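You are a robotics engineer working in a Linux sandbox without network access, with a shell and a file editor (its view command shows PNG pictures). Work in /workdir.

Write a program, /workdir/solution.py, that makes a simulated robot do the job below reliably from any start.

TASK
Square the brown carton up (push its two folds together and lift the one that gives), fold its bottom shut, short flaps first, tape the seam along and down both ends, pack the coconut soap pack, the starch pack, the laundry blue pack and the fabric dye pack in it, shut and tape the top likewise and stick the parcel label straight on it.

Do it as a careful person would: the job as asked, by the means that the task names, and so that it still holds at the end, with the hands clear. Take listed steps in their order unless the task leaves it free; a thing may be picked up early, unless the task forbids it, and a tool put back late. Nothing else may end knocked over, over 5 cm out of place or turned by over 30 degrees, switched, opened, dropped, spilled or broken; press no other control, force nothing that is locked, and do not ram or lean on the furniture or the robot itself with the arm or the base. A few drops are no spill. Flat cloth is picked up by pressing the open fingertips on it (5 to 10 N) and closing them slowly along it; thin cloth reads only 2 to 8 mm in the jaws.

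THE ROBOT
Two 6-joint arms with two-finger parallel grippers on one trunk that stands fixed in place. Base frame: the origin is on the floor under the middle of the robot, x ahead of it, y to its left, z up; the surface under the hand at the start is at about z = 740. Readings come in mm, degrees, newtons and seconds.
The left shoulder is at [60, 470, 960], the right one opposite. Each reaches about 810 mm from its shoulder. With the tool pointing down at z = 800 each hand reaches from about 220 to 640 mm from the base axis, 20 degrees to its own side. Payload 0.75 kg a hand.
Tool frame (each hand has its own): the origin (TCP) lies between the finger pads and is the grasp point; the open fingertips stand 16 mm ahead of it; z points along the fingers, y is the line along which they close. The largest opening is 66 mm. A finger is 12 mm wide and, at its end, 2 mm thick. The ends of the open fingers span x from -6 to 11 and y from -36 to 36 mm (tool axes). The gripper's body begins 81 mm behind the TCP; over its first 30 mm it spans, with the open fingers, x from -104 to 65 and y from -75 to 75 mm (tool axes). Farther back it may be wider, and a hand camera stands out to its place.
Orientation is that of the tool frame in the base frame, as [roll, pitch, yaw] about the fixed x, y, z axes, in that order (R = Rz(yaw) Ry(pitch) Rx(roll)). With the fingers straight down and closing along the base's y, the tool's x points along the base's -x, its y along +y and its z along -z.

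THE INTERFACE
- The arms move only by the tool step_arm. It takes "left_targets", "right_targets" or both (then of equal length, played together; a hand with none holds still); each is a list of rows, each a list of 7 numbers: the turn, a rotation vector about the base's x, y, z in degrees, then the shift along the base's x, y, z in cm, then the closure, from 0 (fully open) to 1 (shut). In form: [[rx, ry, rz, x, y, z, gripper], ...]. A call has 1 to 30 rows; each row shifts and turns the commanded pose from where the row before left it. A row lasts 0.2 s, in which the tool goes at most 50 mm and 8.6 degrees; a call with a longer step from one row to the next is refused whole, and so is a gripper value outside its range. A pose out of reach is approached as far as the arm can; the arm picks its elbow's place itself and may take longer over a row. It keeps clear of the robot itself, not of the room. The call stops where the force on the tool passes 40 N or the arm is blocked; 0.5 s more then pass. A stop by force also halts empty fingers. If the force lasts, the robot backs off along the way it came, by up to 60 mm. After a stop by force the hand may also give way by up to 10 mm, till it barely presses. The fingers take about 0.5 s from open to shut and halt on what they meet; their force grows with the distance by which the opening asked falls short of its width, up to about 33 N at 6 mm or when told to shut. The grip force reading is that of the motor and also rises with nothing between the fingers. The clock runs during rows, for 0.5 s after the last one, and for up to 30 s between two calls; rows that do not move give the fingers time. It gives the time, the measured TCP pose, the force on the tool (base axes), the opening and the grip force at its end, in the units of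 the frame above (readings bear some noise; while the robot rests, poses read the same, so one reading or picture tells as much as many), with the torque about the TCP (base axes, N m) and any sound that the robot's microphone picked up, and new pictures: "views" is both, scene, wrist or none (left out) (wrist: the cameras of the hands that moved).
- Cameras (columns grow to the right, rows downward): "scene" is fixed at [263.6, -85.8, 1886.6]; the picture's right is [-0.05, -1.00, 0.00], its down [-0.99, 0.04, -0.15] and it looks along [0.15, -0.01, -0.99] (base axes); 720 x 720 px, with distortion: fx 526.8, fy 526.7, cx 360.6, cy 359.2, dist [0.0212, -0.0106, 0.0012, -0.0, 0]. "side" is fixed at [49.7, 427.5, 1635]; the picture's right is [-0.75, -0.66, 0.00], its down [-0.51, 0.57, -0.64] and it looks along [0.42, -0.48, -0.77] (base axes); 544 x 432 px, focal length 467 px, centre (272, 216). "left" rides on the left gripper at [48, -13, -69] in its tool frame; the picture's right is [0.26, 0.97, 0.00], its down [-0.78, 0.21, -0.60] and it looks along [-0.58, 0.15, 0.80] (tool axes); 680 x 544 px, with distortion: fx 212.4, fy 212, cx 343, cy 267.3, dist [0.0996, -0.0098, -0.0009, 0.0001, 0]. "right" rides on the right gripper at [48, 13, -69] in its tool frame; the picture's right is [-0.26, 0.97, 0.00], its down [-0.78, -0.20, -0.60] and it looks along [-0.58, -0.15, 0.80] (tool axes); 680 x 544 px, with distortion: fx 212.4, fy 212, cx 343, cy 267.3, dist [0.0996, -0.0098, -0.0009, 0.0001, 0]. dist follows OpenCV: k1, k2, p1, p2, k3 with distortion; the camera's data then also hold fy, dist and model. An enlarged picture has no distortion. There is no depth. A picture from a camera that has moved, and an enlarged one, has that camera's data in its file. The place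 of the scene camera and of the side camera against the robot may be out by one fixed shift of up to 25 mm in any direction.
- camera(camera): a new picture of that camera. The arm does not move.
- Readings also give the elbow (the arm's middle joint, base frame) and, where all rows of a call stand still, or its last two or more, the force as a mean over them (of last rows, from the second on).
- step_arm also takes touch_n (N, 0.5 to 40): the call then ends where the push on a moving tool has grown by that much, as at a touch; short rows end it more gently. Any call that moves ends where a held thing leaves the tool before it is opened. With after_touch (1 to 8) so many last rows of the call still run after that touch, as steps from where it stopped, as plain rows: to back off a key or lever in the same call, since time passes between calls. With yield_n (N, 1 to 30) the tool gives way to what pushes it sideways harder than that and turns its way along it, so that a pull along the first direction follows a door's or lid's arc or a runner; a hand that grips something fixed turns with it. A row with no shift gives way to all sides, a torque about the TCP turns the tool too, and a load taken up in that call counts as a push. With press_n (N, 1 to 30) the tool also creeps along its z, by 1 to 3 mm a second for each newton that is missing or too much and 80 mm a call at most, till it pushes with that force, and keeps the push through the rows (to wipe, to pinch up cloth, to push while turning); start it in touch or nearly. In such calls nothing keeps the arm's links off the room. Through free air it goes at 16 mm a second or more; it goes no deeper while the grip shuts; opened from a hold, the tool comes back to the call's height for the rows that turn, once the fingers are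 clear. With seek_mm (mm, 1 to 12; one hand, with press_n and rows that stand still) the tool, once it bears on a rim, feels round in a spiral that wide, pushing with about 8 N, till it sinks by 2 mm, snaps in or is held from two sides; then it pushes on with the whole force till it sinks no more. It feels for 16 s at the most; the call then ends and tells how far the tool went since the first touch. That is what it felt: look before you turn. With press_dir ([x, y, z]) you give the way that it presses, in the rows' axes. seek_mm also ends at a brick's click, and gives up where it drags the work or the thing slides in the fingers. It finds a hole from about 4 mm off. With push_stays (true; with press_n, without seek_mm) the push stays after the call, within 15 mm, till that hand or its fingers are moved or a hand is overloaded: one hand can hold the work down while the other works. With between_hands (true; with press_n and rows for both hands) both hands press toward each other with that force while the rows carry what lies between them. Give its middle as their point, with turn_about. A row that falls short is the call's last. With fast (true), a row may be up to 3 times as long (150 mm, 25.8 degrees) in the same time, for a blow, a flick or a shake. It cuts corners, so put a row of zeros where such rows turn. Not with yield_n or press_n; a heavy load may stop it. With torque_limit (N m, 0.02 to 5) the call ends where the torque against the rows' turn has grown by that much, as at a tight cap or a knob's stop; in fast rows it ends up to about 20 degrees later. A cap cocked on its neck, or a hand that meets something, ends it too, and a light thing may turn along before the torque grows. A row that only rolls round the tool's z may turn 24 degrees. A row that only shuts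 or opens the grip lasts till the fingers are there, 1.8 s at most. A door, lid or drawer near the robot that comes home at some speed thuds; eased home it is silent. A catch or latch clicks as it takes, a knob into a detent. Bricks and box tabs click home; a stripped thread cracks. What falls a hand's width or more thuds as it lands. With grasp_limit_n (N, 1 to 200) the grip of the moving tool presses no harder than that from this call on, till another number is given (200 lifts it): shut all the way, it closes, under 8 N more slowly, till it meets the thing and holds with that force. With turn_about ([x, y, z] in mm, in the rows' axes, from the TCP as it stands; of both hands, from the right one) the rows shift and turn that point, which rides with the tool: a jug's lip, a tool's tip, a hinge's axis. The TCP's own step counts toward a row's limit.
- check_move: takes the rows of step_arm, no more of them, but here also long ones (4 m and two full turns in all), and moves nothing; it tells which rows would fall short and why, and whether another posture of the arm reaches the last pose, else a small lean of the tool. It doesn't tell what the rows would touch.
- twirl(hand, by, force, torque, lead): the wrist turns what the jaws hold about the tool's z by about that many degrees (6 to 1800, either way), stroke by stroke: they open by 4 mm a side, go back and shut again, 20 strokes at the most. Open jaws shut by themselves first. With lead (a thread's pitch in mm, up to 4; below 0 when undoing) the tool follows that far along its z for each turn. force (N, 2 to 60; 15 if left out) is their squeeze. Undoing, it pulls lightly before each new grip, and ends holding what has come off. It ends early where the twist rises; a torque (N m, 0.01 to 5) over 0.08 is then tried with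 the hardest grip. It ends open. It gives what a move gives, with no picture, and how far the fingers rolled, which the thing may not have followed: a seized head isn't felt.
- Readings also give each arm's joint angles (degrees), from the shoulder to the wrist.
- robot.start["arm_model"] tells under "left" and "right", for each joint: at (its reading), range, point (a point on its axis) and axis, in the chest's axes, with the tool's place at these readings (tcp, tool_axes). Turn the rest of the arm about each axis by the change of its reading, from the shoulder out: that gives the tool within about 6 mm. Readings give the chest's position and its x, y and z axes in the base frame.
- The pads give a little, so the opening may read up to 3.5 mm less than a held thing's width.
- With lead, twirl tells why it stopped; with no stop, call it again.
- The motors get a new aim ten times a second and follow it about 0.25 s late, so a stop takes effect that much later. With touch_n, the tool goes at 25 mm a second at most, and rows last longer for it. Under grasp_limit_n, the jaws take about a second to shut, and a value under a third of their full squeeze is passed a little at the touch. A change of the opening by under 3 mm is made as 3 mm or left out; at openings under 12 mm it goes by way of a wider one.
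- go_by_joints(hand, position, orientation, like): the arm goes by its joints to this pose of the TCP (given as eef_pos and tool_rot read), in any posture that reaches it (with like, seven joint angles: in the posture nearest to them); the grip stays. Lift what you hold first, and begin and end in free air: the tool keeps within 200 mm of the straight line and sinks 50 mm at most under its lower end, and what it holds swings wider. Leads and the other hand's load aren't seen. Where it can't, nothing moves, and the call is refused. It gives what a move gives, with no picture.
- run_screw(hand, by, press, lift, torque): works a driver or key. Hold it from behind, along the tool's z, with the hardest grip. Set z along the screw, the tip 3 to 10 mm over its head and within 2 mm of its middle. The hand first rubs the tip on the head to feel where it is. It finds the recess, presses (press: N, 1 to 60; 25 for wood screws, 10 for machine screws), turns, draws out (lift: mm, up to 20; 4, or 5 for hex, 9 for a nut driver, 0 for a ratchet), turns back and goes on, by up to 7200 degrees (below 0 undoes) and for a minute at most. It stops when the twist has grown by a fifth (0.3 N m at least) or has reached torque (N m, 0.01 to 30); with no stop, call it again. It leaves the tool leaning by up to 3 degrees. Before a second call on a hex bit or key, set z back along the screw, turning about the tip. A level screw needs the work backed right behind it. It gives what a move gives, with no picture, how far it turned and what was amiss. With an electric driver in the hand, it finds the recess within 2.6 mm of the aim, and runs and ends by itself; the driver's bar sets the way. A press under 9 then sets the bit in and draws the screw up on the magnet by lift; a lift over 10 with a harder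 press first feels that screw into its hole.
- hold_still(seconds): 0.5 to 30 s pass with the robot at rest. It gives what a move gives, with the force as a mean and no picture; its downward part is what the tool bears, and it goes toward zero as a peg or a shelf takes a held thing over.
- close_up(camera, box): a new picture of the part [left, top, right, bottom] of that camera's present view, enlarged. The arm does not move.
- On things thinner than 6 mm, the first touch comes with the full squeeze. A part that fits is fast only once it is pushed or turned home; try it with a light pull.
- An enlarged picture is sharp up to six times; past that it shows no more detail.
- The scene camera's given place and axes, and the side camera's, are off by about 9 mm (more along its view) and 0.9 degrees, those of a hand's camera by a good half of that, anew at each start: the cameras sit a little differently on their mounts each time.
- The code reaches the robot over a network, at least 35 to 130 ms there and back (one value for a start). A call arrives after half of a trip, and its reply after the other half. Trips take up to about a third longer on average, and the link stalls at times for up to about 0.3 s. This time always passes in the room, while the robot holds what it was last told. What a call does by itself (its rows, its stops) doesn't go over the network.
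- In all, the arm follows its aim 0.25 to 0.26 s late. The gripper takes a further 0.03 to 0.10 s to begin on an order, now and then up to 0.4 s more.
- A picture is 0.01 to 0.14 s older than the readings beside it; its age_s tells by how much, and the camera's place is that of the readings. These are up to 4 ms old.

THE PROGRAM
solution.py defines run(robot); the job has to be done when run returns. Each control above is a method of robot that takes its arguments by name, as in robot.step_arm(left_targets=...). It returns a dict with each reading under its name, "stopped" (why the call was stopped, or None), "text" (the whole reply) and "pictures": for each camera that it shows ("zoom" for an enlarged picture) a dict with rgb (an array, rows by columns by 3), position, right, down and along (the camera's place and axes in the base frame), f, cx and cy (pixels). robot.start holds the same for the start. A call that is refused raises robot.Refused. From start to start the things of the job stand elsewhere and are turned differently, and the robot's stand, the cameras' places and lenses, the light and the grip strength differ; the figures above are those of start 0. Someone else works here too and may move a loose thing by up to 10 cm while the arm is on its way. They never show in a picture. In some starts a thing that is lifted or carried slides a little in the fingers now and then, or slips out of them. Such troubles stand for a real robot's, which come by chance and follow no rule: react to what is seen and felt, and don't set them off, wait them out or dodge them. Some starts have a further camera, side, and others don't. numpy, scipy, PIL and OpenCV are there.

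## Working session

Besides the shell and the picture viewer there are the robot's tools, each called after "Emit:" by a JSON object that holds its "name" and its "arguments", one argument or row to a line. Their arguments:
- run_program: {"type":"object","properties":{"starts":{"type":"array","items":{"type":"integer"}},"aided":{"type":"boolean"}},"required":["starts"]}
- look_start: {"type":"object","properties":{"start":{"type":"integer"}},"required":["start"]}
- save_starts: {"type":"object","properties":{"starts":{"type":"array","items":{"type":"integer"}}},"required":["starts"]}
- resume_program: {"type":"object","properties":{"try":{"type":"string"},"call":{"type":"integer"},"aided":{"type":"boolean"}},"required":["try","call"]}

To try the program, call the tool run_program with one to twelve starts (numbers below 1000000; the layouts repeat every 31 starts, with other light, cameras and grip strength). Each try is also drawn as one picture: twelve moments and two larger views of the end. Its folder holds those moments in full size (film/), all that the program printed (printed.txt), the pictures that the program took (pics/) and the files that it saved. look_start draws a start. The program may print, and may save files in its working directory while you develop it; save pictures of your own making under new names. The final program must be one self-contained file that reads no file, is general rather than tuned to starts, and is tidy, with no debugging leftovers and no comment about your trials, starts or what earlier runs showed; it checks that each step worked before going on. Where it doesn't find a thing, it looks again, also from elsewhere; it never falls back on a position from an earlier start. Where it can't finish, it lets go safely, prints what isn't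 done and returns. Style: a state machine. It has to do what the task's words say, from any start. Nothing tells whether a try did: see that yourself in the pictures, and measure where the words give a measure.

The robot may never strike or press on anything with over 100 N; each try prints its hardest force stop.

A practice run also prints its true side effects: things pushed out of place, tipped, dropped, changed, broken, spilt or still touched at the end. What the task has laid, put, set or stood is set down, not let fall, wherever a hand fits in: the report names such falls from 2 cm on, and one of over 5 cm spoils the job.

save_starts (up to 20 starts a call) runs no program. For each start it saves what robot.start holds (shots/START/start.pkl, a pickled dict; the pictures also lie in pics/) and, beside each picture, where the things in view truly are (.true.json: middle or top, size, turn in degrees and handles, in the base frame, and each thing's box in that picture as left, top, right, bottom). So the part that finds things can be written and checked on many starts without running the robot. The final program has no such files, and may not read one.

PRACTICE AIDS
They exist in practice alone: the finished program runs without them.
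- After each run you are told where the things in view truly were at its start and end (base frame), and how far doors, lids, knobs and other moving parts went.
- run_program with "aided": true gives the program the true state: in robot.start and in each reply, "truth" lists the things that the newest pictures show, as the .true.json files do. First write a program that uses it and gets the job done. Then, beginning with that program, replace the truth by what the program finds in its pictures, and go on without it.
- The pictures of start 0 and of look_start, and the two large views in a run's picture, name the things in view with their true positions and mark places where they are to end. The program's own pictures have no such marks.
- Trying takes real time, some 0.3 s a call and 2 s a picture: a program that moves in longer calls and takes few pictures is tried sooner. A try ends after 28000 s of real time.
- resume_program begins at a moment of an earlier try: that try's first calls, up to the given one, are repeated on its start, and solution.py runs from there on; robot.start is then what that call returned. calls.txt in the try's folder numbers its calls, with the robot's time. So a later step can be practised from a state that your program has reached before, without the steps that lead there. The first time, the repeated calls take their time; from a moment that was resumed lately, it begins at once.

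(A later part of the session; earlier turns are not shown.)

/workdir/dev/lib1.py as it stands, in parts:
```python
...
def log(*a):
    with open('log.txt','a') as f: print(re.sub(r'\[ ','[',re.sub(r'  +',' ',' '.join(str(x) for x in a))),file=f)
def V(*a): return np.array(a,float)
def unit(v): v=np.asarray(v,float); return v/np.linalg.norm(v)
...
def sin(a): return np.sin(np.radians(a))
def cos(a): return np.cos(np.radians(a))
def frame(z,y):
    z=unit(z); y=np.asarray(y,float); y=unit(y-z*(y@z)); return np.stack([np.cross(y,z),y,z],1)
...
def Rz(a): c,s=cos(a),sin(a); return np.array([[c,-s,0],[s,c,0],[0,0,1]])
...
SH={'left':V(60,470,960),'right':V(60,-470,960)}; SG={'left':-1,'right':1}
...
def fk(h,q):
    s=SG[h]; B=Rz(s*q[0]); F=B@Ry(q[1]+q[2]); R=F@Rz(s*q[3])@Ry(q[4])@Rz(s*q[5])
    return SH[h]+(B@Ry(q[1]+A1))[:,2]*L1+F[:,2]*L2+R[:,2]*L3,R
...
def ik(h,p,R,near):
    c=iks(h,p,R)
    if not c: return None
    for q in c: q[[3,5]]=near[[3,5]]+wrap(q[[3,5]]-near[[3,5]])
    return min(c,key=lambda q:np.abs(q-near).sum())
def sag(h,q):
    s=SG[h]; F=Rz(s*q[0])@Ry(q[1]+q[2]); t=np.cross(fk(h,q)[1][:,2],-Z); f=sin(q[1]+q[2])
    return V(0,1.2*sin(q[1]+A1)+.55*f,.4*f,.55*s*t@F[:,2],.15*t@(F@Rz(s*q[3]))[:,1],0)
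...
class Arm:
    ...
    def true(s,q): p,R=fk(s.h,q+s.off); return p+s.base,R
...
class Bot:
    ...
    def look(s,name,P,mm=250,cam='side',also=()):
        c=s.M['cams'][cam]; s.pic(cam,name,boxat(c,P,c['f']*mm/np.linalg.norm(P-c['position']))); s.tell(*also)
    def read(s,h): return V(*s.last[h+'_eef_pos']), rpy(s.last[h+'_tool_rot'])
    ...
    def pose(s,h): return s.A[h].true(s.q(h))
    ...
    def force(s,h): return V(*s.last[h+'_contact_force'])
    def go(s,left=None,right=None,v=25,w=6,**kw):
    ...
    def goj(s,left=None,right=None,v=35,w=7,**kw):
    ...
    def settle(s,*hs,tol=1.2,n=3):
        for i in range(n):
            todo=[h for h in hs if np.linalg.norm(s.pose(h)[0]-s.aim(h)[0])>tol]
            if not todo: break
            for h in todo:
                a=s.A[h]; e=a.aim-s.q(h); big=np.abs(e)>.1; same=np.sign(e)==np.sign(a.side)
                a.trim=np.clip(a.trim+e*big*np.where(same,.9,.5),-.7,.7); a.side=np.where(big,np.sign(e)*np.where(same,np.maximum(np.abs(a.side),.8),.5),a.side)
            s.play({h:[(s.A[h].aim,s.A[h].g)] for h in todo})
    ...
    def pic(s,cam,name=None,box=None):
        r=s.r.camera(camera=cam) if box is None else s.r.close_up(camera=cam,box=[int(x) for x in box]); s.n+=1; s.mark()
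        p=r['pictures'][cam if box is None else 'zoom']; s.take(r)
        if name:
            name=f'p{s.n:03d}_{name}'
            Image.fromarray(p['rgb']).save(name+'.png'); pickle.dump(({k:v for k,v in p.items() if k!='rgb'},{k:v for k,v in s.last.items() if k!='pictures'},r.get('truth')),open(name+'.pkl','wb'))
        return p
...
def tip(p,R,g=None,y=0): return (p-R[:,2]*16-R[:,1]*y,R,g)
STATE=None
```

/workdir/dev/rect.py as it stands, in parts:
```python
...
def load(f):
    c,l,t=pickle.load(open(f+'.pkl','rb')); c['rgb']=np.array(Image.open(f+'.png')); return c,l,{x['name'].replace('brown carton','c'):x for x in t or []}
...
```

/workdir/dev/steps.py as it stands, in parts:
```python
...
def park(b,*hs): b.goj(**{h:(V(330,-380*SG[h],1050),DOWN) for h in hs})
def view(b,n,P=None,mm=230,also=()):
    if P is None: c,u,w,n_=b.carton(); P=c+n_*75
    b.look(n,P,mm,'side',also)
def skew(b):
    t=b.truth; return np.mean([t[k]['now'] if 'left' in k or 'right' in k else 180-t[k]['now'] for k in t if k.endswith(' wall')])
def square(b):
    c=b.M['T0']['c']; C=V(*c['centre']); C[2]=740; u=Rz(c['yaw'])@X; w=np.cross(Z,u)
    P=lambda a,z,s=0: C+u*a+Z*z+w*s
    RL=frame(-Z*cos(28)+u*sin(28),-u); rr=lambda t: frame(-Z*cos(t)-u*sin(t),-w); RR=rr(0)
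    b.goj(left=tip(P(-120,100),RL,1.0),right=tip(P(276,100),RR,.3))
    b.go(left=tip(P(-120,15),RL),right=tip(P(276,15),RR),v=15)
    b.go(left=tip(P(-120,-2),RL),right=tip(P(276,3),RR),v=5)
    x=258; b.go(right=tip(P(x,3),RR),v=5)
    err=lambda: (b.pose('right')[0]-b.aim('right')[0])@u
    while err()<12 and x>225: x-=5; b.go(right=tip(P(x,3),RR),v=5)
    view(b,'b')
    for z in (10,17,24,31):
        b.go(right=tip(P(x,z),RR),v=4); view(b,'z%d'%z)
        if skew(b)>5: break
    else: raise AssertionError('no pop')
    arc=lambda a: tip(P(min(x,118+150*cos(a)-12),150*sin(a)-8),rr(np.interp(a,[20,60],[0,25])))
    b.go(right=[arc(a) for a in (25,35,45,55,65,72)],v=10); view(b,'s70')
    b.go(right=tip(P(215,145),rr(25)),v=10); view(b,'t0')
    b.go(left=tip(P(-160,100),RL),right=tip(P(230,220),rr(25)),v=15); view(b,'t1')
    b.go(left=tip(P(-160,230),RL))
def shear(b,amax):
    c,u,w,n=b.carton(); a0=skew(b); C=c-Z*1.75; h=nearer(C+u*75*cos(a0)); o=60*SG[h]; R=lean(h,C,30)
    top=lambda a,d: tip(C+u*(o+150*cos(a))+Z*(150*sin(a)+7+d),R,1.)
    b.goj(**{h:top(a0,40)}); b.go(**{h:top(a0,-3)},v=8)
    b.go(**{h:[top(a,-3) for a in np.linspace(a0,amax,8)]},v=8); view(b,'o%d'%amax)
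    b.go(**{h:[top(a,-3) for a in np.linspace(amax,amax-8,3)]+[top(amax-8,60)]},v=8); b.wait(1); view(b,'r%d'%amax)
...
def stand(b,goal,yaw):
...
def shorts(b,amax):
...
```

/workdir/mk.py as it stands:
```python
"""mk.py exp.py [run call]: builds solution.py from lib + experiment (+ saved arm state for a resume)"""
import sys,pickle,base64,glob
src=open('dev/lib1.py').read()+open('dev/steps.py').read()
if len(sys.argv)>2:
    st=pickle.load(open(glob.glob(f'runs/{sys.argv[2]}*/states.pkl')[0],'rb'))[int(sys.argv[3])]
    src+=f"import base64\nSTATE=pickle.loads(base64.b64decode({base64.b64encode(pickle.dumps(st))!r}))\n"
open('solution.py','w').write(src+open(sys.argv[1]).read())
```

View /workdir/start0/pics/000_side.png

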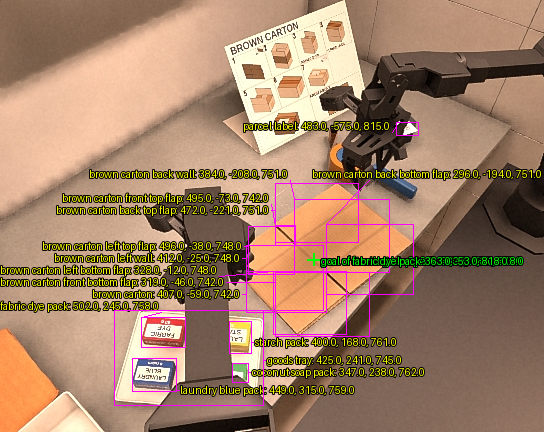

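```bash
cd /workdir && ls runs; cat runs/014_start15/log.txt; cat runs/014_start0/log.txt; cat runs/014_start4/log.txt; python3 -c "
import json
t=json.load(open('shots/0/pics/000_scene.true.json'))
for x in (t if isinstance(t,list) else t.get('things',t)): print({k:v for k,v in x.items() if k!='box'})
" | cut -c1-330
```

```text
003_start0
004_start0
005_start0
006_start0
007_start0
007_start31
008_start0
008_start15
008_start4
009_start0
010_start0
010_start15
010_start4
011_start0
011_start15
012_start0
013_start0
013_start15
014_start0
014_start15
014_start4
CASE open 0 -2 2
231 R [256. 11.] L [-118.5 3. ] F 16.0 -12.0 a 2.0 tilt 1
225 R [253.6 18.5] L [-120.7 2.9] F 18.0 -13.0 a 2.0 tilt 2
220 R [252.1 28. ] L [-122.3 2.8] F 19.0 -14.0 a 2.0 tilt 4
215 R [249.7 38.8] L [-122.9 2.8] F 21.0 -15.0 a 2.0 tilt 5
211 R [247.1 51.7] L [-123.8 2.7] F 22.0 -16.0 a 2.0 tilt 7
208 R [244.2 66.4] L [-124.7 2.6] F 23.0 -15.0 a 2.0 tilt 10
CASE open 0 1.5 7
231 R [254.5 13.4] L [-119.4 2.8] F 19.0 -11.0 a 2.0 tilt 1
225 R [251.5 20.9] L [-121.5 3. ] F 13.0 -12.0 a 2.0 tilt 2
220 R [249.5 28.8] L [-122.9 3. ] F 18.0 -12.0 a 2.0 tilt 3
215 R [247.2 40.1] L [-123.8 2.9] F 20.0 -13.0 a 2.0 tilt 5
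211 R [240.4 54.2] L [-125.4 2.8] F 17.0 -13.0 a 19.6 tilt 0
 TRUTH backT=0 backW=160 leftB=0 leftT=0 leftW=20 rightB=-0 rightT=-0 rightW=20 ('c', [460, 5, 742], -91.0, 0)
CASE wedge 28 -2 2
231 R [247.3 10.3] L [-123.8 1.5] F 19.0 -14.0 a 2.0 tilt 1
225 R [244.7 19.5] L [-126.3 1.4] F 26.0 -15.0 a 2.0 tilt 2
220 R [241.5 28.7] L [-128.2 1.1] F 28.0 -17.0 a 2.0 tilt 4
215 R [238.8 37.7] L [-130.4 1.5] F 31.0 -19.0 a 2.0 tilt 5
211 R [236.3 48.5] L [-131.9 1.5] F 33.0 -18.0 a 2.0 tilt 7
208 R [234.1 63.7] L [-132.2 1. ] F 35.0 -18.0 a 2.0 tilt 9
CASE wedge 28 1 2
231 R [245.4 11.2] L [-125.9 1.9] F 18.0 -13.0 a 2.0 tilt 1
225 R [241.7 21.4] L [-128.5 1.8] F 21.0 -14.0 a 2.0 tilt 3
220 R [240.4 30.5] L [-129.4 1.6] F 26.0 -18.0 a 2.0 tilt 4
215 R [238. 40.2] L [-131.4 1.4] F 29.0 -19.0 a 2.0 tilt 6
211 R [235.2 52.2] L [-132.4 1.3] F 31.0 -20.0 a 2.0 tilt 8
208 R [230.8 64.9] L [-134.9 1.1] F 30.0 -20.0 a 2.0 tilt 10
CASE open 0 1 2
231 R [251.9 9.7] L [-127.3 8.1] F 19.0 -12.0 a 2.0 tilt 4
225 R [247.7 19. ] L [-130.2 7.8] F 22.0 -14.0 a 8.3 tilt 4
 TRUTH backT=-2 backW=172 frontB=0 frontT=3 leftB=0 leftT=-2 leftW=8 rightT=2 rightW=8 ('c', [399, -15, 748], -113.0, 4)
CASE open 20 -2 2
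231 R [253.6 9. ] L [-118.1 -0.3] F 16.0 -9.0 a 2.0 tilt 1
225 R [251.4 17.3] L [-120.3 -0.4] F 18.0 -11.0 a 2.0 tilt 2
220 R [248.9 27.4] L [-121.8 -0.5] F 22.0 -13.0 a 2.0 tilt 4
215 R [246.3 37.2] L [-123.1 -0.5] F 23.0 -14.0 a 2.0 tilt 5
211 R [243.5 48.5] L [-124.3 -0.2] F 25.0 -15.0 a 2.0 tilt 7
208 R [241.2 62.5] L [-125. -0.2] F 24.0 -16.0 a 2.0 tilt 9
CASE open 20 1.5 2
231 R [249.4 6.8] L [-123.2 0. ] F 13.0 -12.0 a 2.0 tilt 1
225 R [246.3 16.9] L [-125.6 -0.2] F 15.0 -13.0 a 2.0 tilt 2
220 R [244.8 25.5] L [-126.2 0.1] F 18.0 -14.0 a 2.0 tilt 4
215 R [242.8 36.3] L [-127.1 0. ] F 20.0 -16.0 a 2.0 tilt 5
211 R [240.8 46.9] L [-127.8 0. ] F 22.0 -16.0 a 2.0 tilt 7
208 R [238.5 61.6] L [-128.5 0. ] F 22.0 -17.0 a 2.0 tilt 9
CASE wedge 24 -2 2
231 R [250.9 5.4] L [-118.9 -0.8] F 18.0 -11.0 a 2.0 tilt 0
225 R [248.4 13.7] L [-121. -0.6] F 20.0 -14.0 a 2.0 tilt 1
220 R [246.3 23.6] L [-123.2 -0.7] F 23.0 -14.0 a 2.0 tilt 3
215 R [244.4 33. ] L [-123.9 -0.7] F 27.0 -16.0 a 2.0 tilt 4
211 R [242.5 46. ] L [-124.8 -0.8] F 30.0 -16.0 a 2.0 tilt 6
208 R [240.8 60.2] L [-124.8 -0.8] F 29.0 -15.0 a 2.0 tilt 9
{'name': 'brown carton', 'centre': [407.0, -59.0, 742.0], 'size': [220.0, 101.0, 4.0], 'yaw': -99.0, 'tilt': 0, 'foot_top_z': [740.0, 743.0]}
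{'name': 'coconut soap pack', 'centre': [347.0, 238.0, 762.0], 'size': [95.0, 52.0, 36.0], 'yaw': 37.0, 'tilt': 0, 'foot_top_z': [744.0, 780.0]}
{'name': 'brown carton inside', 'top': [363.0, -53.0, 818.0], 'size': [208.0, 138.0], 'yaw': -99.0}
{'name': 'starch pack', 'centre': [400.0, 168.0, 761.0], 'size': [90.0, 50.0, 34.0], 'yaw': 37.0, 'tilt': 0, 'foot_top_z': [744.0, 778.0]}
{'name': 'laundry blue pack', 'centre': [449.0, 315.0, 759.0], 'size': [70.0, 46.0, 30.0], 'yaw': 37.0, 'tilt': 0, 'foot_top_z': [744.0, 774.0]}
{'name': 'fabric dye pack', 'centre': [502.0, 245.0, 758.0], 'size': [80.0, 48.0, 28.0], 'yaw': 37.0, 'tilt': 0, 'foot_top_z': [744.0, 772.0]}
{'name': 'parcel label', 'centre': [483.0, -575.0, 815.0], 'size': [76.0, 114.0, 0.0], 'yaw': -115.0, 'tilt': 0, 'foot_top_z': [814.0, 816.0]}
{'name': 'goods tray', 'centre': [425.0, 241.0, 745.0], 'size': [190.0, 265.0, 10.0], 'yaw': -53.0, 'tilt': 0, 'foot_top_z': [740.0, 750.0]}
{'name': 'brown carton back bottom flap', 'centre': [296.0, -194.0, 751.0], 'handles': [[261.0, -225.0, 751.0]], 'moves': 'turns', 'axis': [-0.15, -0.99, 0.0], 'pivot': [334.0, -200.0, 751.0], 'now': 0.0, 'shut_open': [90.0, 0.0]}
{'name': 'brown carton back wall', 'centre': [384.0, -208.0, 751.0], 'moves': 'turns', 'axis': [-0.99, 0.15, 0.0], 'pivot': [367.0, -316.0, 749.0], 'now': 178.0, 'shut_open': [90.0, 0.0]}
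{'name': 'brown carton front bottom flap', 'centre': [319.0, -46.0, 742.0], 'handles': [[295.0, -6.0, 742.0]], 'moves': 'turns', 'axis': [0.15, 0.99, 0.0], 'pivot': [357.0, -52.0, 742.0], 'now': 0.0, 'shut_open': [90.0, 0.0]}
{'name': 'brown carton left bottom flap', 'centre': [328.0, -12.0, 748.0], 'handles': [[295.0, -31.0, 749.0]], 'moves': 'turns', 'axis': [-0.15, -0.99, 0.03], 'pivot': [366.0, -18.0, 748.0], 'now': 0.0, 'shut_open': [90.0, 0.0]}
{'name': 'brown carton left wall', 'centre': [412.0, -25.0, 748.0], 'moves': 'turns', 'axis': [-0.99, 0.15, 0.0], 'pivot': [401.0, -99.0, 749.0], 'now': 2.0, 'shut_open': [90.0, 0.0]}
{'name': 'brown carton back top flap', 'centre': [472.0, -221.0, 751.0], 'handles': [[501.0, -226.0, 751.0]], 'moves': 'turns', 'axis': [0.15, 0.99, 0.0], 'pivot': [434.0, -215.0, 751.0], 'now': 0.0, 'shut_open': [90.0, 0.0]}
{'name': 'brown carton front top flap', 'centre': [495.0, -73.0, 742.0], 'handles': [[524.0, -77.0, 742.0]], 'moves': 'turns', 'axis': [-0.15, -0.99, 0.0], 'pivot': [457.0, -67.0, 742.0], 'now': 0.0, 'shut_open': [90.0, 0.0]}
{'name': 'brown carton left top flap', 'centre': [496.0, -38.0, 748.0], 'handles': [[526.0, -42.0, 748.0]], 'moves': 'turns', 'axis': [0.15, 0.99, -0.03], 'pivot': [458.0, -32.0, 748.0], 'now': 0.0, 'shut_open': [90.0, 0.0]}
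```

```bash
cd /workdir && cat > dev/stiff.py <<'E'
exec(open('dev/lib1.py').read())
import glob,json
def jac(h,q):
    p,R=fk(h,q); J=np.zeros((6,6))
    for i in range(6):
        d=np.zeros(6); d[i]=.01; p2,R2=fk(h,q+d)
        J[:3,i]=(p2-p)/1000/np.radians(.01); J[3:,i]=Rot.from_matrix(R2@R.T).as_rotvec()/np.radians(.01)
    return J
D=[]
for d in sorted(glob.glob('runs/0*')):
    try: S=pickle.load(open(d+'/states.pkl','rb'))
    except Exception: continue
    for f in glob.glob(d+'/p[0-9]*.pkl'):
        n=int(f.split('/')[-1][1:4]); c,last,_=pickle.load(open(f,'rb'))
        if n not in S: continue
        for h in SH:
            q=np.array(last[h+'_joint angles'])[[0,1,3,4,5,6]]; a=S[n][1][h]; qc=ik(h,*a['cmd'],q)
            if qc is None: continue
            tau=jac(h,q).T@np.r_[last[h+'_contact_force'],last[h+'_wrist_torque']]
            D.append(np.r_[q-qc,tau,sag(h,q)])
D=np.array(D); print(len(D)); np.set_printoptions(precision=2)
for j in range(6):
    A=np.c_[D[:,6+j],D[:,12+j],np.ones(len(D))]; y=D[:,j]; w=np.ones(len(D))
    for it in range(8):
        x=np.linalg.lstsq(A*w[:,None],y*w,rcond=None)[0]; r=y-A@x; w=1/np.maximum(1,np.abs(r)/.15)
    print(j,'deg/Nm,sag,c',x,'K',round(57.3/x[0]),'res',np.median(np.abs(r)).round(2),'tau range',D[:,6+j].min().round(1),D[:,6+j].max().round(1))
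for i in range(31):
    t=json.load(open(f'shots/{i}/pics/000_scene.true.json')); t=t if isinstance(t,list) else t['things']
    print([x['now'] for x in t if x['name'].endswith('left wall')],end='')
E
python3 dev/stiff.py
```

```text
140
0 deg/Nm,sag,c [0.37 0.   0.03] K 156 res 0.14 tau range -12.1 2.4
1 deg/Nm,sag,c [ 0.27 -0.06  1.1 ] K 209 res 0.29 tau range -7.4 7.6
2 deg/Nm,sag,c [ 0.14  1.12 -0.17] K 416 res 0.13 tau range -5.8 11.8
3 deg/Nm,sag,c [0.59 2.04 0.02] K 96 res 0.14 tau range -4.3 1.5
4 deg/Nm,sag,c [0.14 2.13 0.17] K 399 res 0.18 tau range -3.0 5.7
5 deg/Nm,sag,c [2.13 0.   0.08] K 27 res 0.27 tau range -0.5 0.3
[2.0][2.0][2.0][2.0][2.0][2.0][2.0][2.0][2.0][2.0][2.0][2.0][2.0][2.0][2.0][2.0][2.0][2.0][2.0][2.0][2.0][2.0][2.0][2.0][2.0][2.0][2.0][2.0][2.0][2.0][2.0]
```

```bash
cd /workdir
cat > dev/e11.py <<'E'
def run(robot):
    b=Bot(robot,STATE); st=b.M['start']; C0=V(*b.truth['c']['centre'])
    def end(h): p,R=b.pose(h); return p+R[:,2]*16
    for t,zr in ((10,9),(10,7),(10,11),(3,9)):
        C=V(*b.truth['c']['centre']); C[2]=740; u=Rz(b.truth['c']['yaw'])@X; w=np.cross(Z,u)
        P=lambda a,z: C+u*a+Z*z
        RL=frame(-Z*cos(35)+u*sin(35),-u); RR=frame(-Z*cos(t)-u*sin(t),-w); o=6*cos(t)
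        log('CASE',t,zr)
        b.goj(left=tip(P(-120,60),RL,1.0),right=tip(P(270+o,70),RR,.8),say=False)
        b.go(left=tip(P(-120,8),RL),right=tip(P(270+o,8),RR),v=10,say=False)
        b.go(left=tip(P(-120,-5),RL),right=tip(P(270+o,-5),RR),v=4,say=False)
        zl0,zr0=end('left')[2]-740,end('right')[2]-740; log('table',V(zl0,zr0),b.force('left').round(),b.force('right').round())
        z=zr0+zr-12*sin(t); zl=zl0+.5
        b.go(left=tip(P(-116,zl),RL),right=tip(P(267+o,z),RR),v=3,say=False); b.settle('right',tol=.7)
        for x,xl,dz in ((259,-113,0),(245,-108,0),(232,-103,0),(230,-103,8),(228,-103,16),(225,-103,28),(220,-103,40)):
            r=b.go(left=tip(P(xl,zl),RL),right=tip(P(x+o,z+dz),RR),v=4,say=False); b.pic('right'); a=skew(b)
            p=end('right')-C; l=end('left')-C
            log(x,'R',V(p@u,p[2]-zr0+12*sin(t)),'L',V(l@u,l[2]-zl0),'F',(b.force('right')@u).round(),(b.force('left')@u).round(),'a',round(a,1),'tilt',b.truth['c']['tilt'])
            if a>5: view(b,'pop'); break
            if r['stopped'] or np.linalg.norm(b.force('right'))>36: break
        b.go(left=tip(P(-114,zl),RL),right=tip(P(256+o,z+dz),RR),v=8,say=False)
        b.go(right=tip(P(262+o,z),RR),v=8,say=False); b.go(left=tip(P(-122,3),RL),right=tip(P(274+o,z),RR),v=8,say=False)
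        b.go(left=tip(P(-125,60),RL),right=tip(P(274+o,80),RR),say=False); b.pic('right'); log('after',skew(b))
        if skew(b)>4: view(b,'after'); break
E
python3 mk.py dev/e11.py
```

```text
(no output)
```

Emit:
{"name": "run_program", "arguments": {
  "starts": [0,4,15],
  "aided": true
}}

```text
start 0: the program ran to its end; ended at 101 s after 106 calls; force stops 1, the hardest at 42 N; side effects: goods tray was pushed out of place; picture: runs/015_start0/film.png
truly, at the start (base frame, mm): brown carton middle [407.0, -59.0, 742.0], turned -99.0 degrees; coconut soap pack middle [347.0, 238.0, 762.0], turned 37.0 degrees; brown carton inside top [363.0, -53.0, 818.0], turned -99.0 degrees; starch pack middle [400.0, 168.0, 761.0], turned 37.0 degrees; laundry blue pack middle [449.0, 315.0, 759.0], turned 37.0 degrees; fabric dye pack middle [502.0, 245.0, 758.0], turned 37.0 degrees; parcel label middle [483.0, -575.0, 815.0], turned -115.0 degrees; goods tray middle [425.0, 241.0, 745.0], turned -53.0 degrees; brown carton back bottom flap middle [296.0, -194.0, 751.0], turned to 0.0 degrees (shut 90.0, open 0.0); brown carton back wall middle [384.0, -208.0, 751.0], turned to 178.0 degrees (shut 90.0, open 0.0); brown carton front bottom flap middle [319.0, -46.0, 742.0], turned to 0.0 degrees (shut 90.0, open 0.0); brown carton left bottom flap middle [328.0, -12.0, 748.0], turned to 0.0 degrees (shut 90.0, open 0.0); brown carton left wall middle [412.0, -25.0, 748.0], turned to 2.0 degrees (shut 90.0, open 0.0); brown carton back top flap middle [472.0, -221.0, 751.0], turned to 0.0 degrees (shut 90.0, open 0.0); brown carton front top flap middle [495.0, -73.0, 742.0], turned to 0.0 degrees (shut 90.0, open 0.0); brown carton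 left top flap middle [496.0, -38.0, 748.0], turned to 0.0 degrees (shut 90.0, open 0.0)
truly, at the end (base frame, mm): brown carton middle [399.0, 56.0, 742.0], turned -87.0 degrees; coconut soap pack middle [345.0, 314.0, 762.0], turned 24.0 degrees; brown carton inside top [355.0, 54.0, 819.0], turned -87.0 degrees; starch pack middle [381.0, 229.0, 761.0], turned 25.0 degrees; laundry blue pack middle [462.0, 365.0, 759.0], turned 23.0 degrees; fabric dye pack middle [497.0, 284.0, 758.0], turned 23.0 degrees; parcel label middle [483.0, -575.0, 815.0], turned -115.0 degrees; brown carton left wall middle [397.0, 91.0, 748.0], turned to 2.0 degrees (shut 90.0, open 0.0); brown carton left top flap middle [482.0, 96.0, 748.0], turned to 0.0 degrees (shut 90.0, open 0.0); brown carton left bottom flap middle [313.0, 86.0, 748.0], turned to 0.0 degrees (shut 90.0, open 0.0); brown carton front top flap middle [488.0, 61.0, 742.0], turned to 0.0 degrees (shut 90.0, open 0.0); brown carton right wall middle [409.0, -129.0, 744.0], turned to 2.0 degrees (shut 90.0, open 0.0); goods tray middle [421.0, 300.0, 745.0], turned -67.0 degrees; brown carton front bottom flap middle [311.0, 51.0, 742.0], turned to -0.0 degrees (shut 90.0, open 0.0); brown carton right bottom flap middle [325.0, -133.0, 744.0], turned to -0.1 degrees (shut 90.0, open 0.0); brown carton back wall middle [408.0, -94.0, 751.0], turned to 178.0 degrees (shut 90.0, open 0.0)
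truly, parts that move: brown carton back bottom flap turns from 90 (shut) to 0 (open) degrees: 0 at the start, 0 to 0.1 on the way, 0.1 at the end; brown carton back wall turns from 90 (shut) to 0 (open) degrees: 178 at the start, 178 to 178 on the way, 178 at the end; brown carton front bottom flap turns from 90 (shut) to 0 (open) degrees: 0 at the start, 0 to 0 on the way, -0 at the end; brown carton left bottom flap turns from 90 (shut) to 0 (open) degrees: 0 at the start, 0 to 0 on the way, 0 at the end; brown carton left wall turns from 90 (shut) to 0 (open) degrees: 2 at the start, 2 to 2 on the way, 2 at the end; brown carton back top flap turns from 90 (shut) to 0 (open) degrees: 0 at the start, 0 to 0 on the way, 0 at the end; brown carton front top flap turns from 90 (shut) to 0 (open) degrees: 0 at the start, 0 to 0.1 on the way, 0 at the end; brown carton left top flap turns from 90 (shut) to 0 (open) degrees: 0 at the start, 0 to 0 on the way, 0 at the end

start 4: the program ran to its end; ended at 89 s after 98 calls; force stops 0; side effects: none; picture: runs/015_start4/film.png
truly, at the start (base frame, mm): brown carton middle [446.0, 40.0, 742.0], turned -90.0 degrees; coconut soap pack middle [499.0, 308.0, 762.0], turned 55.0 degrees; brown carton inside top [401.0, 40.0, 818.0], turned -90.0 degrees; starch pack middle [572.0, 259.0, 761.0], turned 55.0 degrees; laundry blue pack middle [572.0, 414.0, 759.0], turned 55.0 degrees; fabric dye pack middle [644.0, 364.0, 758.0], turned 55.0 degrees; parcel label middle [420.0, -472.0, 815.0], turned -90.0 degrees; brown carton back bottom flap middle [357.0, -110.0, 751.0], turned to 0.0 degrees (shut 90.0, open 0.0); brown carton back wall middle [446.0, -110.0, 751.0], turned to 178.0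 degrees (shut 90.0, open 0.0); brown carton front bottom flap middle [357.0, 40.0, 742.0], turned to 0.0 degrees (shut 90.0, open 0.0); brown carton left bottom flap middle [361.0, 75.0, 748.0], turned to 0.0 degrees (shut 90.0, open 0.0); brown carton left wall middle [446.0, 75.0, 748.0], turned to 2.0 degrees (shut 90.0, open 0.0); brown carton back top flap middle [535.0, -110.0, 751.0], turned to 0.0 degrees (shut 90.0, open 0.0); goods tray middle [572.0, 336.0, 745.0], turned -35.0 degrees; brown carton left top flap middle [531.0, 75.0, 748.0], turned to 0.0 degrees (shut 90.0, open 0.0); brown carton front top flap middle [535.0, 40.0, 742.0], turned to 0.0 degrees (shut 90.0, open 0.0)
truly, at the end (base frame, mm): brown carton middle [458.0, 51.0, 742.0], turned -89.0 degrees; coconut soap pack middle [503.0, 316.0, 762.0], turned 53.0 degrees; brown carton inside top [413.0, 50.0, 818.0], turned -89.0 degrees; starch pack middle [572.0, 259.0, 761.0], turned 55.0 degrees; laundry blue pack middle [572.0, 414.0, 759.0], turned 55.0 degrees; fabric dye pack middle [645.0, 364.0, 758.0], turned 55.0 degrees; parcel label middle [420.0, -472.0, 815.0], turned -90.0 degrees; blue tape gun middle [451.0, -326.0, 769.0], turned -4.0 degrees; brown carton left wall middle [457.0, 86.0, 748.0], turned to 2.0 degrees (shut 90.0, open 0.0); brown carton right wall middle [462.0, -134.0, 744.0], turned to 2.0 degrees (shut 90.0, open 0.0); brown carton left bottom flap middle [372.0, 84.0, 748.0], turned to 0.0 degrees (shut 90.0, open 0.0); brown carton left top flap middle [542.0, 88.0, 748.0], turned to 0.0 degrees (shut 90.0, open 0.0); brown carton back wall middle [461.0, -99.0, 751.0], turned to 178.0 degrees (shut 90.0, open 0.0); brown carton right top flap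 middle [547.0, -132.0, 744.0], turned to -0.0 degrees (shut 90.0, open 0.0); brown carton right bottom flap middle [377.0, -136.0, 744.0], turned to -0.0 degrees (shut 90.0, open 0.0); brown carton front bottom flap middle [369.0, 49.0, 742.0], turned to 0.0 degrees (shut 90.0, open 0.0)
truly, parts that move: brown carton back bottom flap turns from 90 (shut) to 0 (open) degrees: 0 at the start, 0 to 0 on the way, 0 at the end; brown carton back wall turns from 90 (shut) to 0 (open) degrees: 178 at the start, 170.2 to 178 on the way, 178 at the end; brown carton front bottom flap turns from 90 (shut) to 0 (open) degrees: 0 at the start, 0 to 0 on the way, 0 at the end; brown carton left bottom flap turns from 90 (shut) to 0 (open) degrees: 0 at the start, 0 to 0 on the way, 0 at the end; brown carton left wall turns from 90 (shut) to 0 (open) degrees: 2 at the start, 2 to 9.8 on the way, 2 at the end; brown carton back top flap turns from 90 (shut) to 0 (open) degrees: 0 at the start, 0 to 0 on the way, 0 at the end; brown carton left top flap turns from 90 (shut) to 0 (open) degrees: 0 at the start, 0 to 0 on the way, 0 at the end; brown carton front top flap turns from 90 (shut) to 0 (open) degrees: 0 at the start, 0 to 0 on the way, 0 at the end

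start 15: the program ran to its end; ended at 83 s after 92 calls; force stops 0; side effects: none; picture: runs/015_start15/film.png
truly, at the start (base frame, mm): brown carton middle [446.0, -10.0, 742.0], turned -90.0 degrees; coconut soap pack middle [427.0, 347.0, 762.0], turned -34.0 degrees; brown carton inside top [401.0, -10.0, 818.0], turned -90.0 degrees; starch pack middle [377.0, 274.0, 761.0], turned -34.0 degrees; laundry blue pack middle [533.0, 274.0, 759.0], turned -34.0 degrees; fabric dye pack middle [483.0, 202.0, 758.0], turned -34.0 degrees; parcel label middle [420.0, -522.0, 815.0], turned -90.0 degrees; brown carton back bottom flap middle [357.0, -160.0, 751.0], turned to 0.0 degrees (shut 90.0, open 0.0); brown carton back wall middle [446.0, -160.0, 751.0], turned to 178.0 degrees (shut 90.0, open 0.0); brown carton front bottom flap middle [357.0, -10.0, 742.0], turned to 0.0 degrees (shut 90.0, open 0.0); brown carton left bottom flap middle [361.0, 25.0, 748.0], turned to 0.0 degrees (shut 90.0, open 0.0); goods tray middle [455.0, 274.0, 745.0], turned -124.0 degrees; brown carton left wall middle [446.0, 25.0, 748.0], turned to 2.0 degrees (shut 90.0, open 0.0); brown carton back top flap middle [535.0, -160.0, 751.0], turned to 0.0 degrees (shut 90.0, open 0.0); brown carton front top flap middle [535.0, -10.0, 742.0], turned to 0.0 degrees (shut 90.0, open 0.0); brown carton left top flap middle [531.0, 25.0, 748.0], turned to 0.0 degrees (shut 90.0, open 0.0)
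truly, at the end (base frame, mm): brown carton middle [458.0, -13.0, 742.0], turned -88.0 degrees; coconut soap pack middle [427.0, 347.0, 762.0], turned -34.0 degrees; brown carton inside top [414.0, -14.0, 818.0], turned -88.0 degrees; starch pack middle [377.0, 274.0, 761.0], turned -34.0 degrees; laundry blue pack middle [533.0, 274.0, 759.0], turned -34.0 degrees; fabric dye pack middle [491.0, 210.0, 758.0], turned -36.0 degrees; parcel label middle [420.0, -522.0, 815.0], turned -90.0 degrees; blue tape gun middle [451.0, -376.0, 769.0], turned -4.0 degrees; brown carton left wall middle [457.0, 23.0, 748.0], turned to 2.0 degrees (shut 90.0, open 0.0); brown carton right wall middle [464.0, -198.0, 744.0], turned to 2.0 degrees (shut 90.0, open 0.0); brown carton left bottom flap middle [372.0, 20.0, 748.0], turned to 0.0 degrees (shut 90.0, open 0.0); brown carton left top flap middle [542.0, 25.0, 748.0], turned to 0.0 degrees (shut 90.0, open 0.0); brown carton back wall middle [463.0, -162.0, 751.0], turned to 178.0 degrees (shut 90.0, open 0.0); brown carton right top flap middle [549.0, -195.0, 744.0], turned to -0.0 degrees (shut 90.0, open 0.0); brown carton right bottom flap middle [379.0, -200.0, 744.0], turned to -0.0 degrees (shut 90.0, open 0.0); goods tray middle [455.0, 274.0, 745.0], turned -124.0 degrees
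truly, parts that move: brown carton back bottom flap turns from 90 (shut) to 0 (open) degrees: 0 at the start, 0 to 0 on the way, 0 at the end; brown carton back wall turns from 90 (shut) to 0 (open) degrees: 178 at the start, 173.6 to 178 on the way, 178 at the end; brown carton front bottom flap turns from 90 (shut) to 0 (open) degrees: 0 at the start, 0 to 0.1 on the way, 0.1 at the end; brown carton left bottom flap turns from 90 (shut) to 0 (open) degrees: 0 at the start, 0 to 0 on the way, 0 at the end; brown carton left wall turns from 90 (shut) to 0 (open) degrees: 2 at the start, 2 to 6.4 on the way, 2 at the end; brown carton back top flap turns from 90 (shut) to 0 (open) degrees: 0 at the start, 0 to 0 on the way, 0 at the end; brown carton front top flap turns from 90 (shut) to 0 (open) degrees: 0 at the start, 0 to 0 on the way, 0 at the end; brown carton left top flap turns from 90 (shut) to 0 (open) degrees: 0 at the start, 0 to 0 on the way, 0 at the end
```

```bash
cd /workdir && for s in 4 15 0; do echo == $s; cat runs/015_start$s/log.txt | cut -c1-150 | grep -v '^#' | head -34; done
```

```text
== 4
CASE 10 9
table [-0. 0.3] [-9. 8. 14.] [-6. -1. 14.]
259 R [265.3 9.5] L [-111.4 3. ] F 7.0 -5.0 a 2.0 tilt 0
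245 R [261.5 8.8] L [-110.7 2.2] F 15.0 -13.0 a 2.0 tilt 0
232 R [260.7 6.5] L [-112. 2.6] F 25.0 -20.0 a 2.0 tilt 0
230 R [260.6 9.8] L [-111.9 2.2] F 18.0 -20.0 a 2.5 tilt 0
228 R [259.6 17.5] L [-112.8 2.1] F 20.0 -18.0 a 5.5 tilt 0
 TRUTH backT=0 backW=174 leftB=0 leftT=0 leftW=6 rightB=-0 rightT=-0 rightW=6 ('c', [451, 41, 742], -90.0, 0)
after 2.0
CASE 10 7
table [-0.3 -0. ] [-12. 4. 11.] [-7. -6. 16.]
259 R [266.5 5. ] L [-112.5 2.3] F 7.0 -4.0 a 2.0 tilt 0
245 R [261.4 5.5] L [-111.6 2.9] F 16.0 -13.0 a 2.0 tilt 0
232 R [260.3 5.6] L [-112.4 2.3] F 25.0 -20.0 a 2.0 tilt 0
230 R [260.3 7.3] L [-113. 2.6] F 18.0 -20.0 a 2.0 tilt 0
228 R [259.5 13.5] L [-112.9 2.2] F 19.0 -19.0 a 4.9 tilt 0
225 R [258.3 25.2] L [-113.6 2.2] F 19.0 -20.0 a 8.2 tilt 0
 TRUTH backT=0 backW=172 leftB=0 leftT=0 leftW=8 rightB=-0 rightT=-0 rightW=8 ('c', [454, 45, 742], -90.0, 0)
after 2.0
CASE 10 11
table [-0. 0.5] [-18. 9. 16.] [-7. -7. 18.]
259 R [265.4 11.5] L [-112.9 1.8] F 6.0 -3.0 a 2.0 tilt 0
245 R [262.4 8.6] L [-110.2 2.3] F 15.0 -12.0 a 2.0 tilt 0
232 R [261.5 8.3] L [-111. 2.4] F 24.0 -18.0 a 2.0 tilt 0
230 R [261.4 11.4] L [-111.5 2.7] F 19.0 -18.0 a 2.9 tilt 0
228 R [260.2 19.1] L [-111.7 1.8] F 19.0 -17.0 a 6.0 tilt 0
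 TRUTH backT=0 backW=174 leftB=0 leftT=0 leftW=6 rightB=-0 rightT=-0 rightW=6 ('c', [459, 47, 742], -89.0, 0)
after 2.0
CASE 3 9
table [-0.1 -1. ] [-9. 6. 12.] [-7. -4. 12.]
259 R [264.9 7.8] L [-113.4 2.1] F 7.0 -5.0 a 2.0 tilt 0
245 R [261.8 8.4] L [-111.5 2.3] F 15.0 -13.0 a 2.0 tilt 0
232 R [261.9 7.8] L [-112.1 1.8] F 24.0 -20.0 a 2.0 tilt 0
230 R [262.1 9.9] L [-111.7 2.2] F 14.0 -19.0 a 2.0 tilt 0
== 15
CASE 10 9
table [4. -0.1] [-10. 9. 16.] [-9. -3. 16.]
259 R [263.9 10.3] L [-112.1 1.2] F 5.0 -4.0 a 2.0 tilt 0
245 R [262. 8.7] L [-111. 1.5] F 13.0 -12.0 a 2.0 tilt 0
232 R [260.8 8.9] L [-112.3 0.8] F 24.0 -22.0 a 2.0 tilt 0
230 R [260.2 11.3] L [-112.8 1.1] F 18.0 -21.0 a 2.7 tilt 0
228 R [258.9 20.2] L [-112.6 1.5] F 21.0 -22.0 a 6.0 tilt 0
 TRUTH backT=0 backW=174 leftB=0 leftT=0 leftW=6 rightB=-0 rightT=-0 rightW=6 ('c', [454, -9, 742], -91.0, 0)
after 2.0
CASE 10 7
table [4.4 -0. ] [-10. 8. 16.] [-6. -3. 15.]
259 R [264.3 8.6] L [-111.5 1.7] F 4.0 -6.0 a 2.0 tilt 0
245 R [262.4 7.2] L [-111. 1.] F 14.0 -15.0 a 2.0 tilt 0
232 R [262.4 7.1] L [-111.1 0.6] F 23.0 -22.0 a 2.0 tilt 0
230 R [262. 9.3] L [-111.7 0.6] F 19.0 -22.0 a 2.5 tilt 0
228 R [260.7 17.6] L [-111.5 0.9] F 20.0 -21.0 a 5.7 tilt 0
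 TRUTH backT=0 backW=174 leftB=0 leftT=0 leftW=6 rightB=-0 rightT=-0 rightW=6 ('c', [456, -7, 742], -90.0, 0)
after 2.0
CASE 10 11
table [5.2 0.5] [-11. 7. 17.] [-7. -4. 13.]
259 R [264.2 12.6] L [-111.8 1.5] F 5.0 -6.0 a 2.0 tilt 0
245 R [255.6 13.5] L [-109. -0.4] F 8.0 -10.0 a 2.0 tilt 0
232 R [240.8 14.7] L [-105.7 -0.1] F 7.0 -10.0 a 2.0 tilt 0
230 R [235.5 18.7] L [-102.8 -0.4] F 0.0 -8.0 a 2.0 tilt 0
228 R [233.3 26.8] L [-101.8 0.1] F 0.0 -7.0 a 2.0 tilt 0
225 R [230.5 39.4] L [-101.8 0.1] F 1.0 -6.0 a 2.0 tilt 0
220 R [225.2 50.6] L [-101.4 0.6] F 0.0 -6.0 a 2.0 tilt 0
after 2.0
CASE 3 9
table [4.7 -1.3] [-11. 7. 15.] [0. -0. 14.]
259 R [264.8 8.9] L [-111.1 0.3] F 4.0 -5.0 a 2.0 tilt 0
245 R [263.5 9.1] L [-110.3 0.1] F 15.0 -14.0 a 2.0 tilt 0
232 R [262.8 9. ] L [-110.3 0.7] F 22.0 -21.0 a 2.0 tilt 0
230 R [263. 11.] L [-110.7 -0.3] F 18.0 -20.0 a 2.7 tilt 0
== 0
CASE 10 9
table [10.2 1.6] [-9. 8. 18.] [-11. -9. 34.]
259 R [265.4 5.6] L [-112.4 -0.7] F 6.0 -4.0 a 2.0 tilt 0
245 R [251.8 6. ] L [-106.4 1.1] F 6.0 -6.0 a 2.0 tilt 0
232 R [239. 5.8] L [-101.9 0.7] F 6.0 -6.0 a 2.0 tilt 0
230 R [235.2 17.7] L [-101.6 1.3] F -0.0 -6.0 a 2.0 tilt 0
228 R [233.5 24.8] L [-101.8 0.3] F 2.0 -5.0 a 2.0 tilt 0
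225 R [230.6 36. ] L [-100.7 0.8] F 1.0 -5.0 a 2.0 tilt 0
220 R [226.9 48.7] L [-100.7 0.8] F 1.0 -4.0 a 2.0 tilt 0
after 2.0
CASE 10 7
 STOP stopped in row 4 (right hand): the force on the tool passed its limit at 42 N (the readings are from after the stop); the commanded pose is now 
table [10.7 1.8] [-2. 0. 5.] [-1. -0. 8.]
259 R [265.6 4.9] L [-109. 11.2] F 5.0 -3.0 a 2.0 tilt 0
245 R [254.1 4.6] L [-105.4 12. ] F 9.0 -5.0 a 2.0 tilt 0
232 R [240.4 4.4] L [-100.2 12.3] F 10.0 -5.0 a 2.0 tilt 0
230 R [235.4 14.6] L [-100.4 11.4] F 1.0 -5.0 a 2.0 tilt 0
228 R [233.3 22.3] L [-99.3 11.9] F 2.0 -3.0 a 2.0 tilt 0
225 R [231.2 34.3] L [-99.3 11.9] F 1.0 -4.0 a 2.0 tilt 0
220 R [226.5 47.1] L [-99.3 11.9] F 1.0 -3.0 a 2.0 tilt 0
after 2.0
CASE 10 11
table [10.5 1.5] [-7. 5. 9.] [-7. -8. 28.]
259 R [266.1 9. ] L [-109.1 12.2] F 6.0 -3.0 a 2.0 tilt 0
245 R [253.9 8.8] L [-104.7 10.7] F 8.0 -6.0 a 2.0 tilt 0
232 R [241.3 8.7] L [-99.7 11.4] F 9.0 -6.0 a 2.0 tilt 0
230 R [238.5 16. ] L [-99.5 11. ] F 3.0 -5.0 a 2.0 tilt 1
228 R [236. 25.8] L [-99.2 11.5] F 4.0 -5.0 a 2.0 tilt 3
225 R [233. 37.1] L [-99.2 11.5] F 3.0 -4.0 a 2.0 tilt 4
220 R [229. 48.2] L [-98.8 12. ] F 4.0 -4.0 a 2.0 tilt 6
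after 2.0
CASE 3 9
table [16.2 0.1] [-7. 3. 14.] [-6. -6. 22.]
259 R [266.9 5.8] L [-109.9 10.6] F 6.0 -2.0 a 2.0 tilt 0
```

```bash
cd /workdir
cat > dev/room.py <<'E'
exec(open('dev/lib1.py').read())
import json,glob
for i in range(31):
    T={}
    for f in glob.glob(f'shots/{i}/pics/*.true.json'):
        t=json.load(open(f)); t=t if isinstance(t,list) else t['things']
        for x in t: T[x['name']]=x
    c=T['brown carton']; C=V(*c['centre']); u=Rz(c['yaw'])@X; w=np.cross(Z,u)
    def dist(t,p):
        q=Rz(t['yaw']).T@(p-V(*t['centre'])); return np.linalg.norm(np.maximum(np.abs(q[:2])-V(*t['size'][:2])/2,0))
    tr=T['goods tray']; g=T.get('blue tape gun')
    print(i,C[:2].astype(int),int(c['yaw']),'L',[int(dist(tr,C-112*u+s*w)) for s in (-35,0,35)],'tray',[int(x) for x in tr['centre'][:2]],int(tr['yaw']),'gun',g and ([int(x) for x in g['centre'][:2]],int(g['yaw']),[int(dist(g,C+262*u+s*w)) for s in (-35,0,35)]),'lab',[int(x) for x in T['parcel label']['centre'][:2]],int(T['parcel label']['yaw']))
print(g)
E
python3 dev/room.py
```

```text
0 [407 -59] -99 L [31, 55, 81] tray [425, 241] -53 gun None lab [483, -575] -115
1 [471 -69] -98 L [56, 66, 89] tray [514, 257] 125 gun None lab [486, -620] -89
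2 [475  11] -94 L [93, 92, 91] tray [540, 343] -6 gun ([487, -321], -10, [0, 1, 5]) lab [526, -507] -119Traceback (most recent call last):
  File "/workdir/dev/room.py", line 11, in <module>
    tr=T['goods tray']; g=T.get('blue tape gun')
       ~^^^^^^^^^^^^^^
KeyError: 'goods tray'
```

```bash
cd /workdir && sed -i "s/tr=T\['goods tray'\]/tr=T.get('goods tray',T['starch pack'])/" dev/room.py && python3 dev/room.py
```

```text
0 [407 -59] -99 L [31, 55, 81] tray [425, 241] -53 gun None lab [483, -575] -115
1 [471 -69] -98 L [56, 66, 89] tray [514, 257] 125 gun None lab [486, -620] -89
2 [475  11] -94 L [93, 92, 91] tray [540, 343] -6 gun ([487, -321], -10, [0, 1, 5]) lab [526, -507] -119
3 [416  -8] -86 L [272, 244, 218] tray [626, 304] -168 gun None lab [451, -530] -75
4 [446  40] -90 L [110, 90, 70] tray [572, 336] -35 gun None lab [420, -472] -90
5 [453  85] -94 L [26, 33, 51] tray [513, 367] 117 gun None lab [483, -486] -70
6 [423  54] -92 L [102, 99, 97] tray [509, 353] -96 gun None lab [380, -461] -112
7 [472  19] -84 L [63, 63, 75] tray [463, 350] -154 gun None lab [477, -470] -85
8 [421  91] -83 L [44, 20, 21] tray [524, 339] 100 gun None lab [378, -420] -84
9 [430 148] -87 L [60, 58, 56] tray [489, 451] -180 gun ([426, -200], -4, [20, 24, 29]) lab [411, -402] -83
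10 [446  90] -90 L [94, 84, 73] tray [438, 393] 72 gun None lab [420, -422] -90
11 [497  38] -121 L [67, 67, 83] tray [619, 355] -52 gun None lab [420, -494] -68
12 [427 -72] -73 L [304, 276, 248] tray [604, 255] 144 gun None lab [459, -578] -97
13 [423   9] -109 L [44, 56, 68] tray [483, 267] 91 gun None lab [391, -489] -90
14 [446 140] -90 L [276, 250, 224] tray [651, 436] 131 gun ([451, -215], 0, [30, 30, 30]) lab [420, -372] -90
15 [446 -10] -90 L [72, 52, 33] tray [455, 274] -124 gun None lab [420, -522] -90
16 [407 -42] -92 L [168, 141, 114] tray [545, 285] 37 gun None lab [371, -566] -100
17 [414 -10] -83 L [93, 63, 33] tray [461, 284] 37 gun None lab [448, -511] -88
18 [467  72] -87 L [269, 253, 241] tray [584, 459] -105 gun ([473, -254], 1, [0, 1, 2]) lab [532, -427] -95
19 [427 -65] -98 L [203, 200, 204] tray [477, 296] -69 gun ([431, -407], -3, [20, 17, 14]) lab [484, -558] -89
20 [425 113] -79 L [119, 100, 80] tray [537, 419] 157 gun None lab [427, -404] -76
21 [418 -16] -96 L [31, 29, 52] tray [413, 285] 37 gun None lab [396, -535] -100
22 [395  77] -95 L [77, 70, 77] tray [472, 409] 13 gun None lab [354, -454] -69
23 [425  93] -76 L [288, 257, 227] tray [636, 391] 167 gun None lab [485, -436] -87
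24 [390 -56] -103 L [192, 179, 168] tray [499, 244] -35 gun ([455, -390], 7, [42, 30, 18]) lab [397, -621] -67
25 [395 128] -65 L [168, 138, 112] tray [530, 467] 100 gun ([450, -186], 0, [0, 14, 28]) lab [415, -413] -104
26 [446 -10] -90 L [16, 33, 49] tray [413, 272] -152 gun None lab [401, -515] -98
27 [496  90] -90 L [40, 32, 24] tray [520, 366] -13 gun ([501, -265], 0, [30, 30, 30]) lab [470, -422] -90
28 [436  77] -101 L [118, 126, 134] tray [500, 410] 92 gun ([495, -274], 14, [69, 54, 40]) lab [406, -469] -73
29 [446  40] -90 L [144, 138, 132] tray [497, 380] -100 gun None lab [420, -472] -90
30 [472  40] -88 L [142, 120, 97] tray [555, 357] 52 gun None lab [445, -459] -103
None
```

```bash
cd /workdir && python3 - <<'E'
s=open('dev/steps.py').read()
a=s.index('def square(b):'); z=s.index('def shear(')
new='''def end(b,h): p,R=b.pose(h); return p+R[:,2]*16
def square(b,s0=0,amax=100):
    c=b.M['T0']['c']; C=V(*c['centre']); C[2]=740; u=Rz(c['yaw'])@X; w=np.cross(Z,u); C=C+w*s0
    P=lambda a,z: C+u*a+Z*z
    def L(a,z,t=20): R=frame(-Z*cos(t)+u*sin(t),-w); return tip(P(a,z)-R[:,0]*6,R,.8)
    def Rr(a,z,t=6): R=frame(-Z*cos(t)-u*sin(t),-w); return tip(P(a,z)+R[:,0]*6,R,.8)
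    b.goj(left=L(-119,90),right=Rr(269,90),say=False)
    b.go(left=L(-119,12),right=Rr(269,9),v=12,say=False)
    b.go(left=L(-119,1),right=Rr(269,-2),v=4)
    zl,zr=end(b,'left')[2]-740+1.5,end(b,'right')[2]-740+6.5; log('table',zl,zr)
    b.go(left=L(-116,zl),right=Rr(267,zr),v=3,say=False); b.settle('right',tol=.7)
    b.go(left=[L(-113,zl),L(-103,zl)],right=[Rr(259,zr),Rr(234,zr)],v=4)
    b.go(right=Rr(229,zr+22),v=4); view(b,'pop')
    assert skew(b)>4,'no pop'
    arc=lambda a,d: Rr(110+(150-d)*cos(a),zr-5.2+(150-d)*sin(a),np.interp(a,[20,60],[6,15]))
    b.go(left=[L(-106,zl),L(-110,zl),L(-111,zl)],right=[arc(18,20),arc(28,9),arc(38,5)],v=6); view(b,'s38')
    b.go(left=L(-111,zl+1,23),right=[arc(a,4) for a in (48,58,68)],v=8); view(b,'s68')
    b.go(left=[L(-120,zl+10,23),L(-175,60,23),L(-190,150,10)],v=15); view(b,'s68b')
    b.go(right=[arc(a,4) for a in np.linspace(68,amax,5)],v=8); view(b,'s100')
    b.go(right=[arc(a,2) for a in np.linspace(amax,amax-12,3)]+[Rr(150,170,15),Rr(160,230,15)],v=8); view(b,'rel')
'''
open('dev/steps.py','w').write(s[:a]+new+s[z:])
E
cat > dev/e9.py <<'E'
def run(robot):
    b=Bot(robot,STATE); st=b.M['start']
    try:
        if st==15:
            c=b.M['cams']['side']; p=V(400,100,950); d=unit(p-c['position']); R=frame(c['down'],d)
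            b.goj(left=tip(p,R,1.),say=False); b.look('finger',p-R[:,2]*40,80)
        square(b,{0:30,4:-20,15:-20}[st]); park(b,'left','right')
        if abs(skew(b)-90)>6: shear(b,100); park(b,'left','right')
        stand(b,{0:(380,-180),4:(380,-30),15:(380,-60)}[st],-90)
        shorts(b,(90,115,135))
    except AssertionError as e: log('ERR',e)
E
python3 mk.py dev/e9.py
```

```text
(no output)
```

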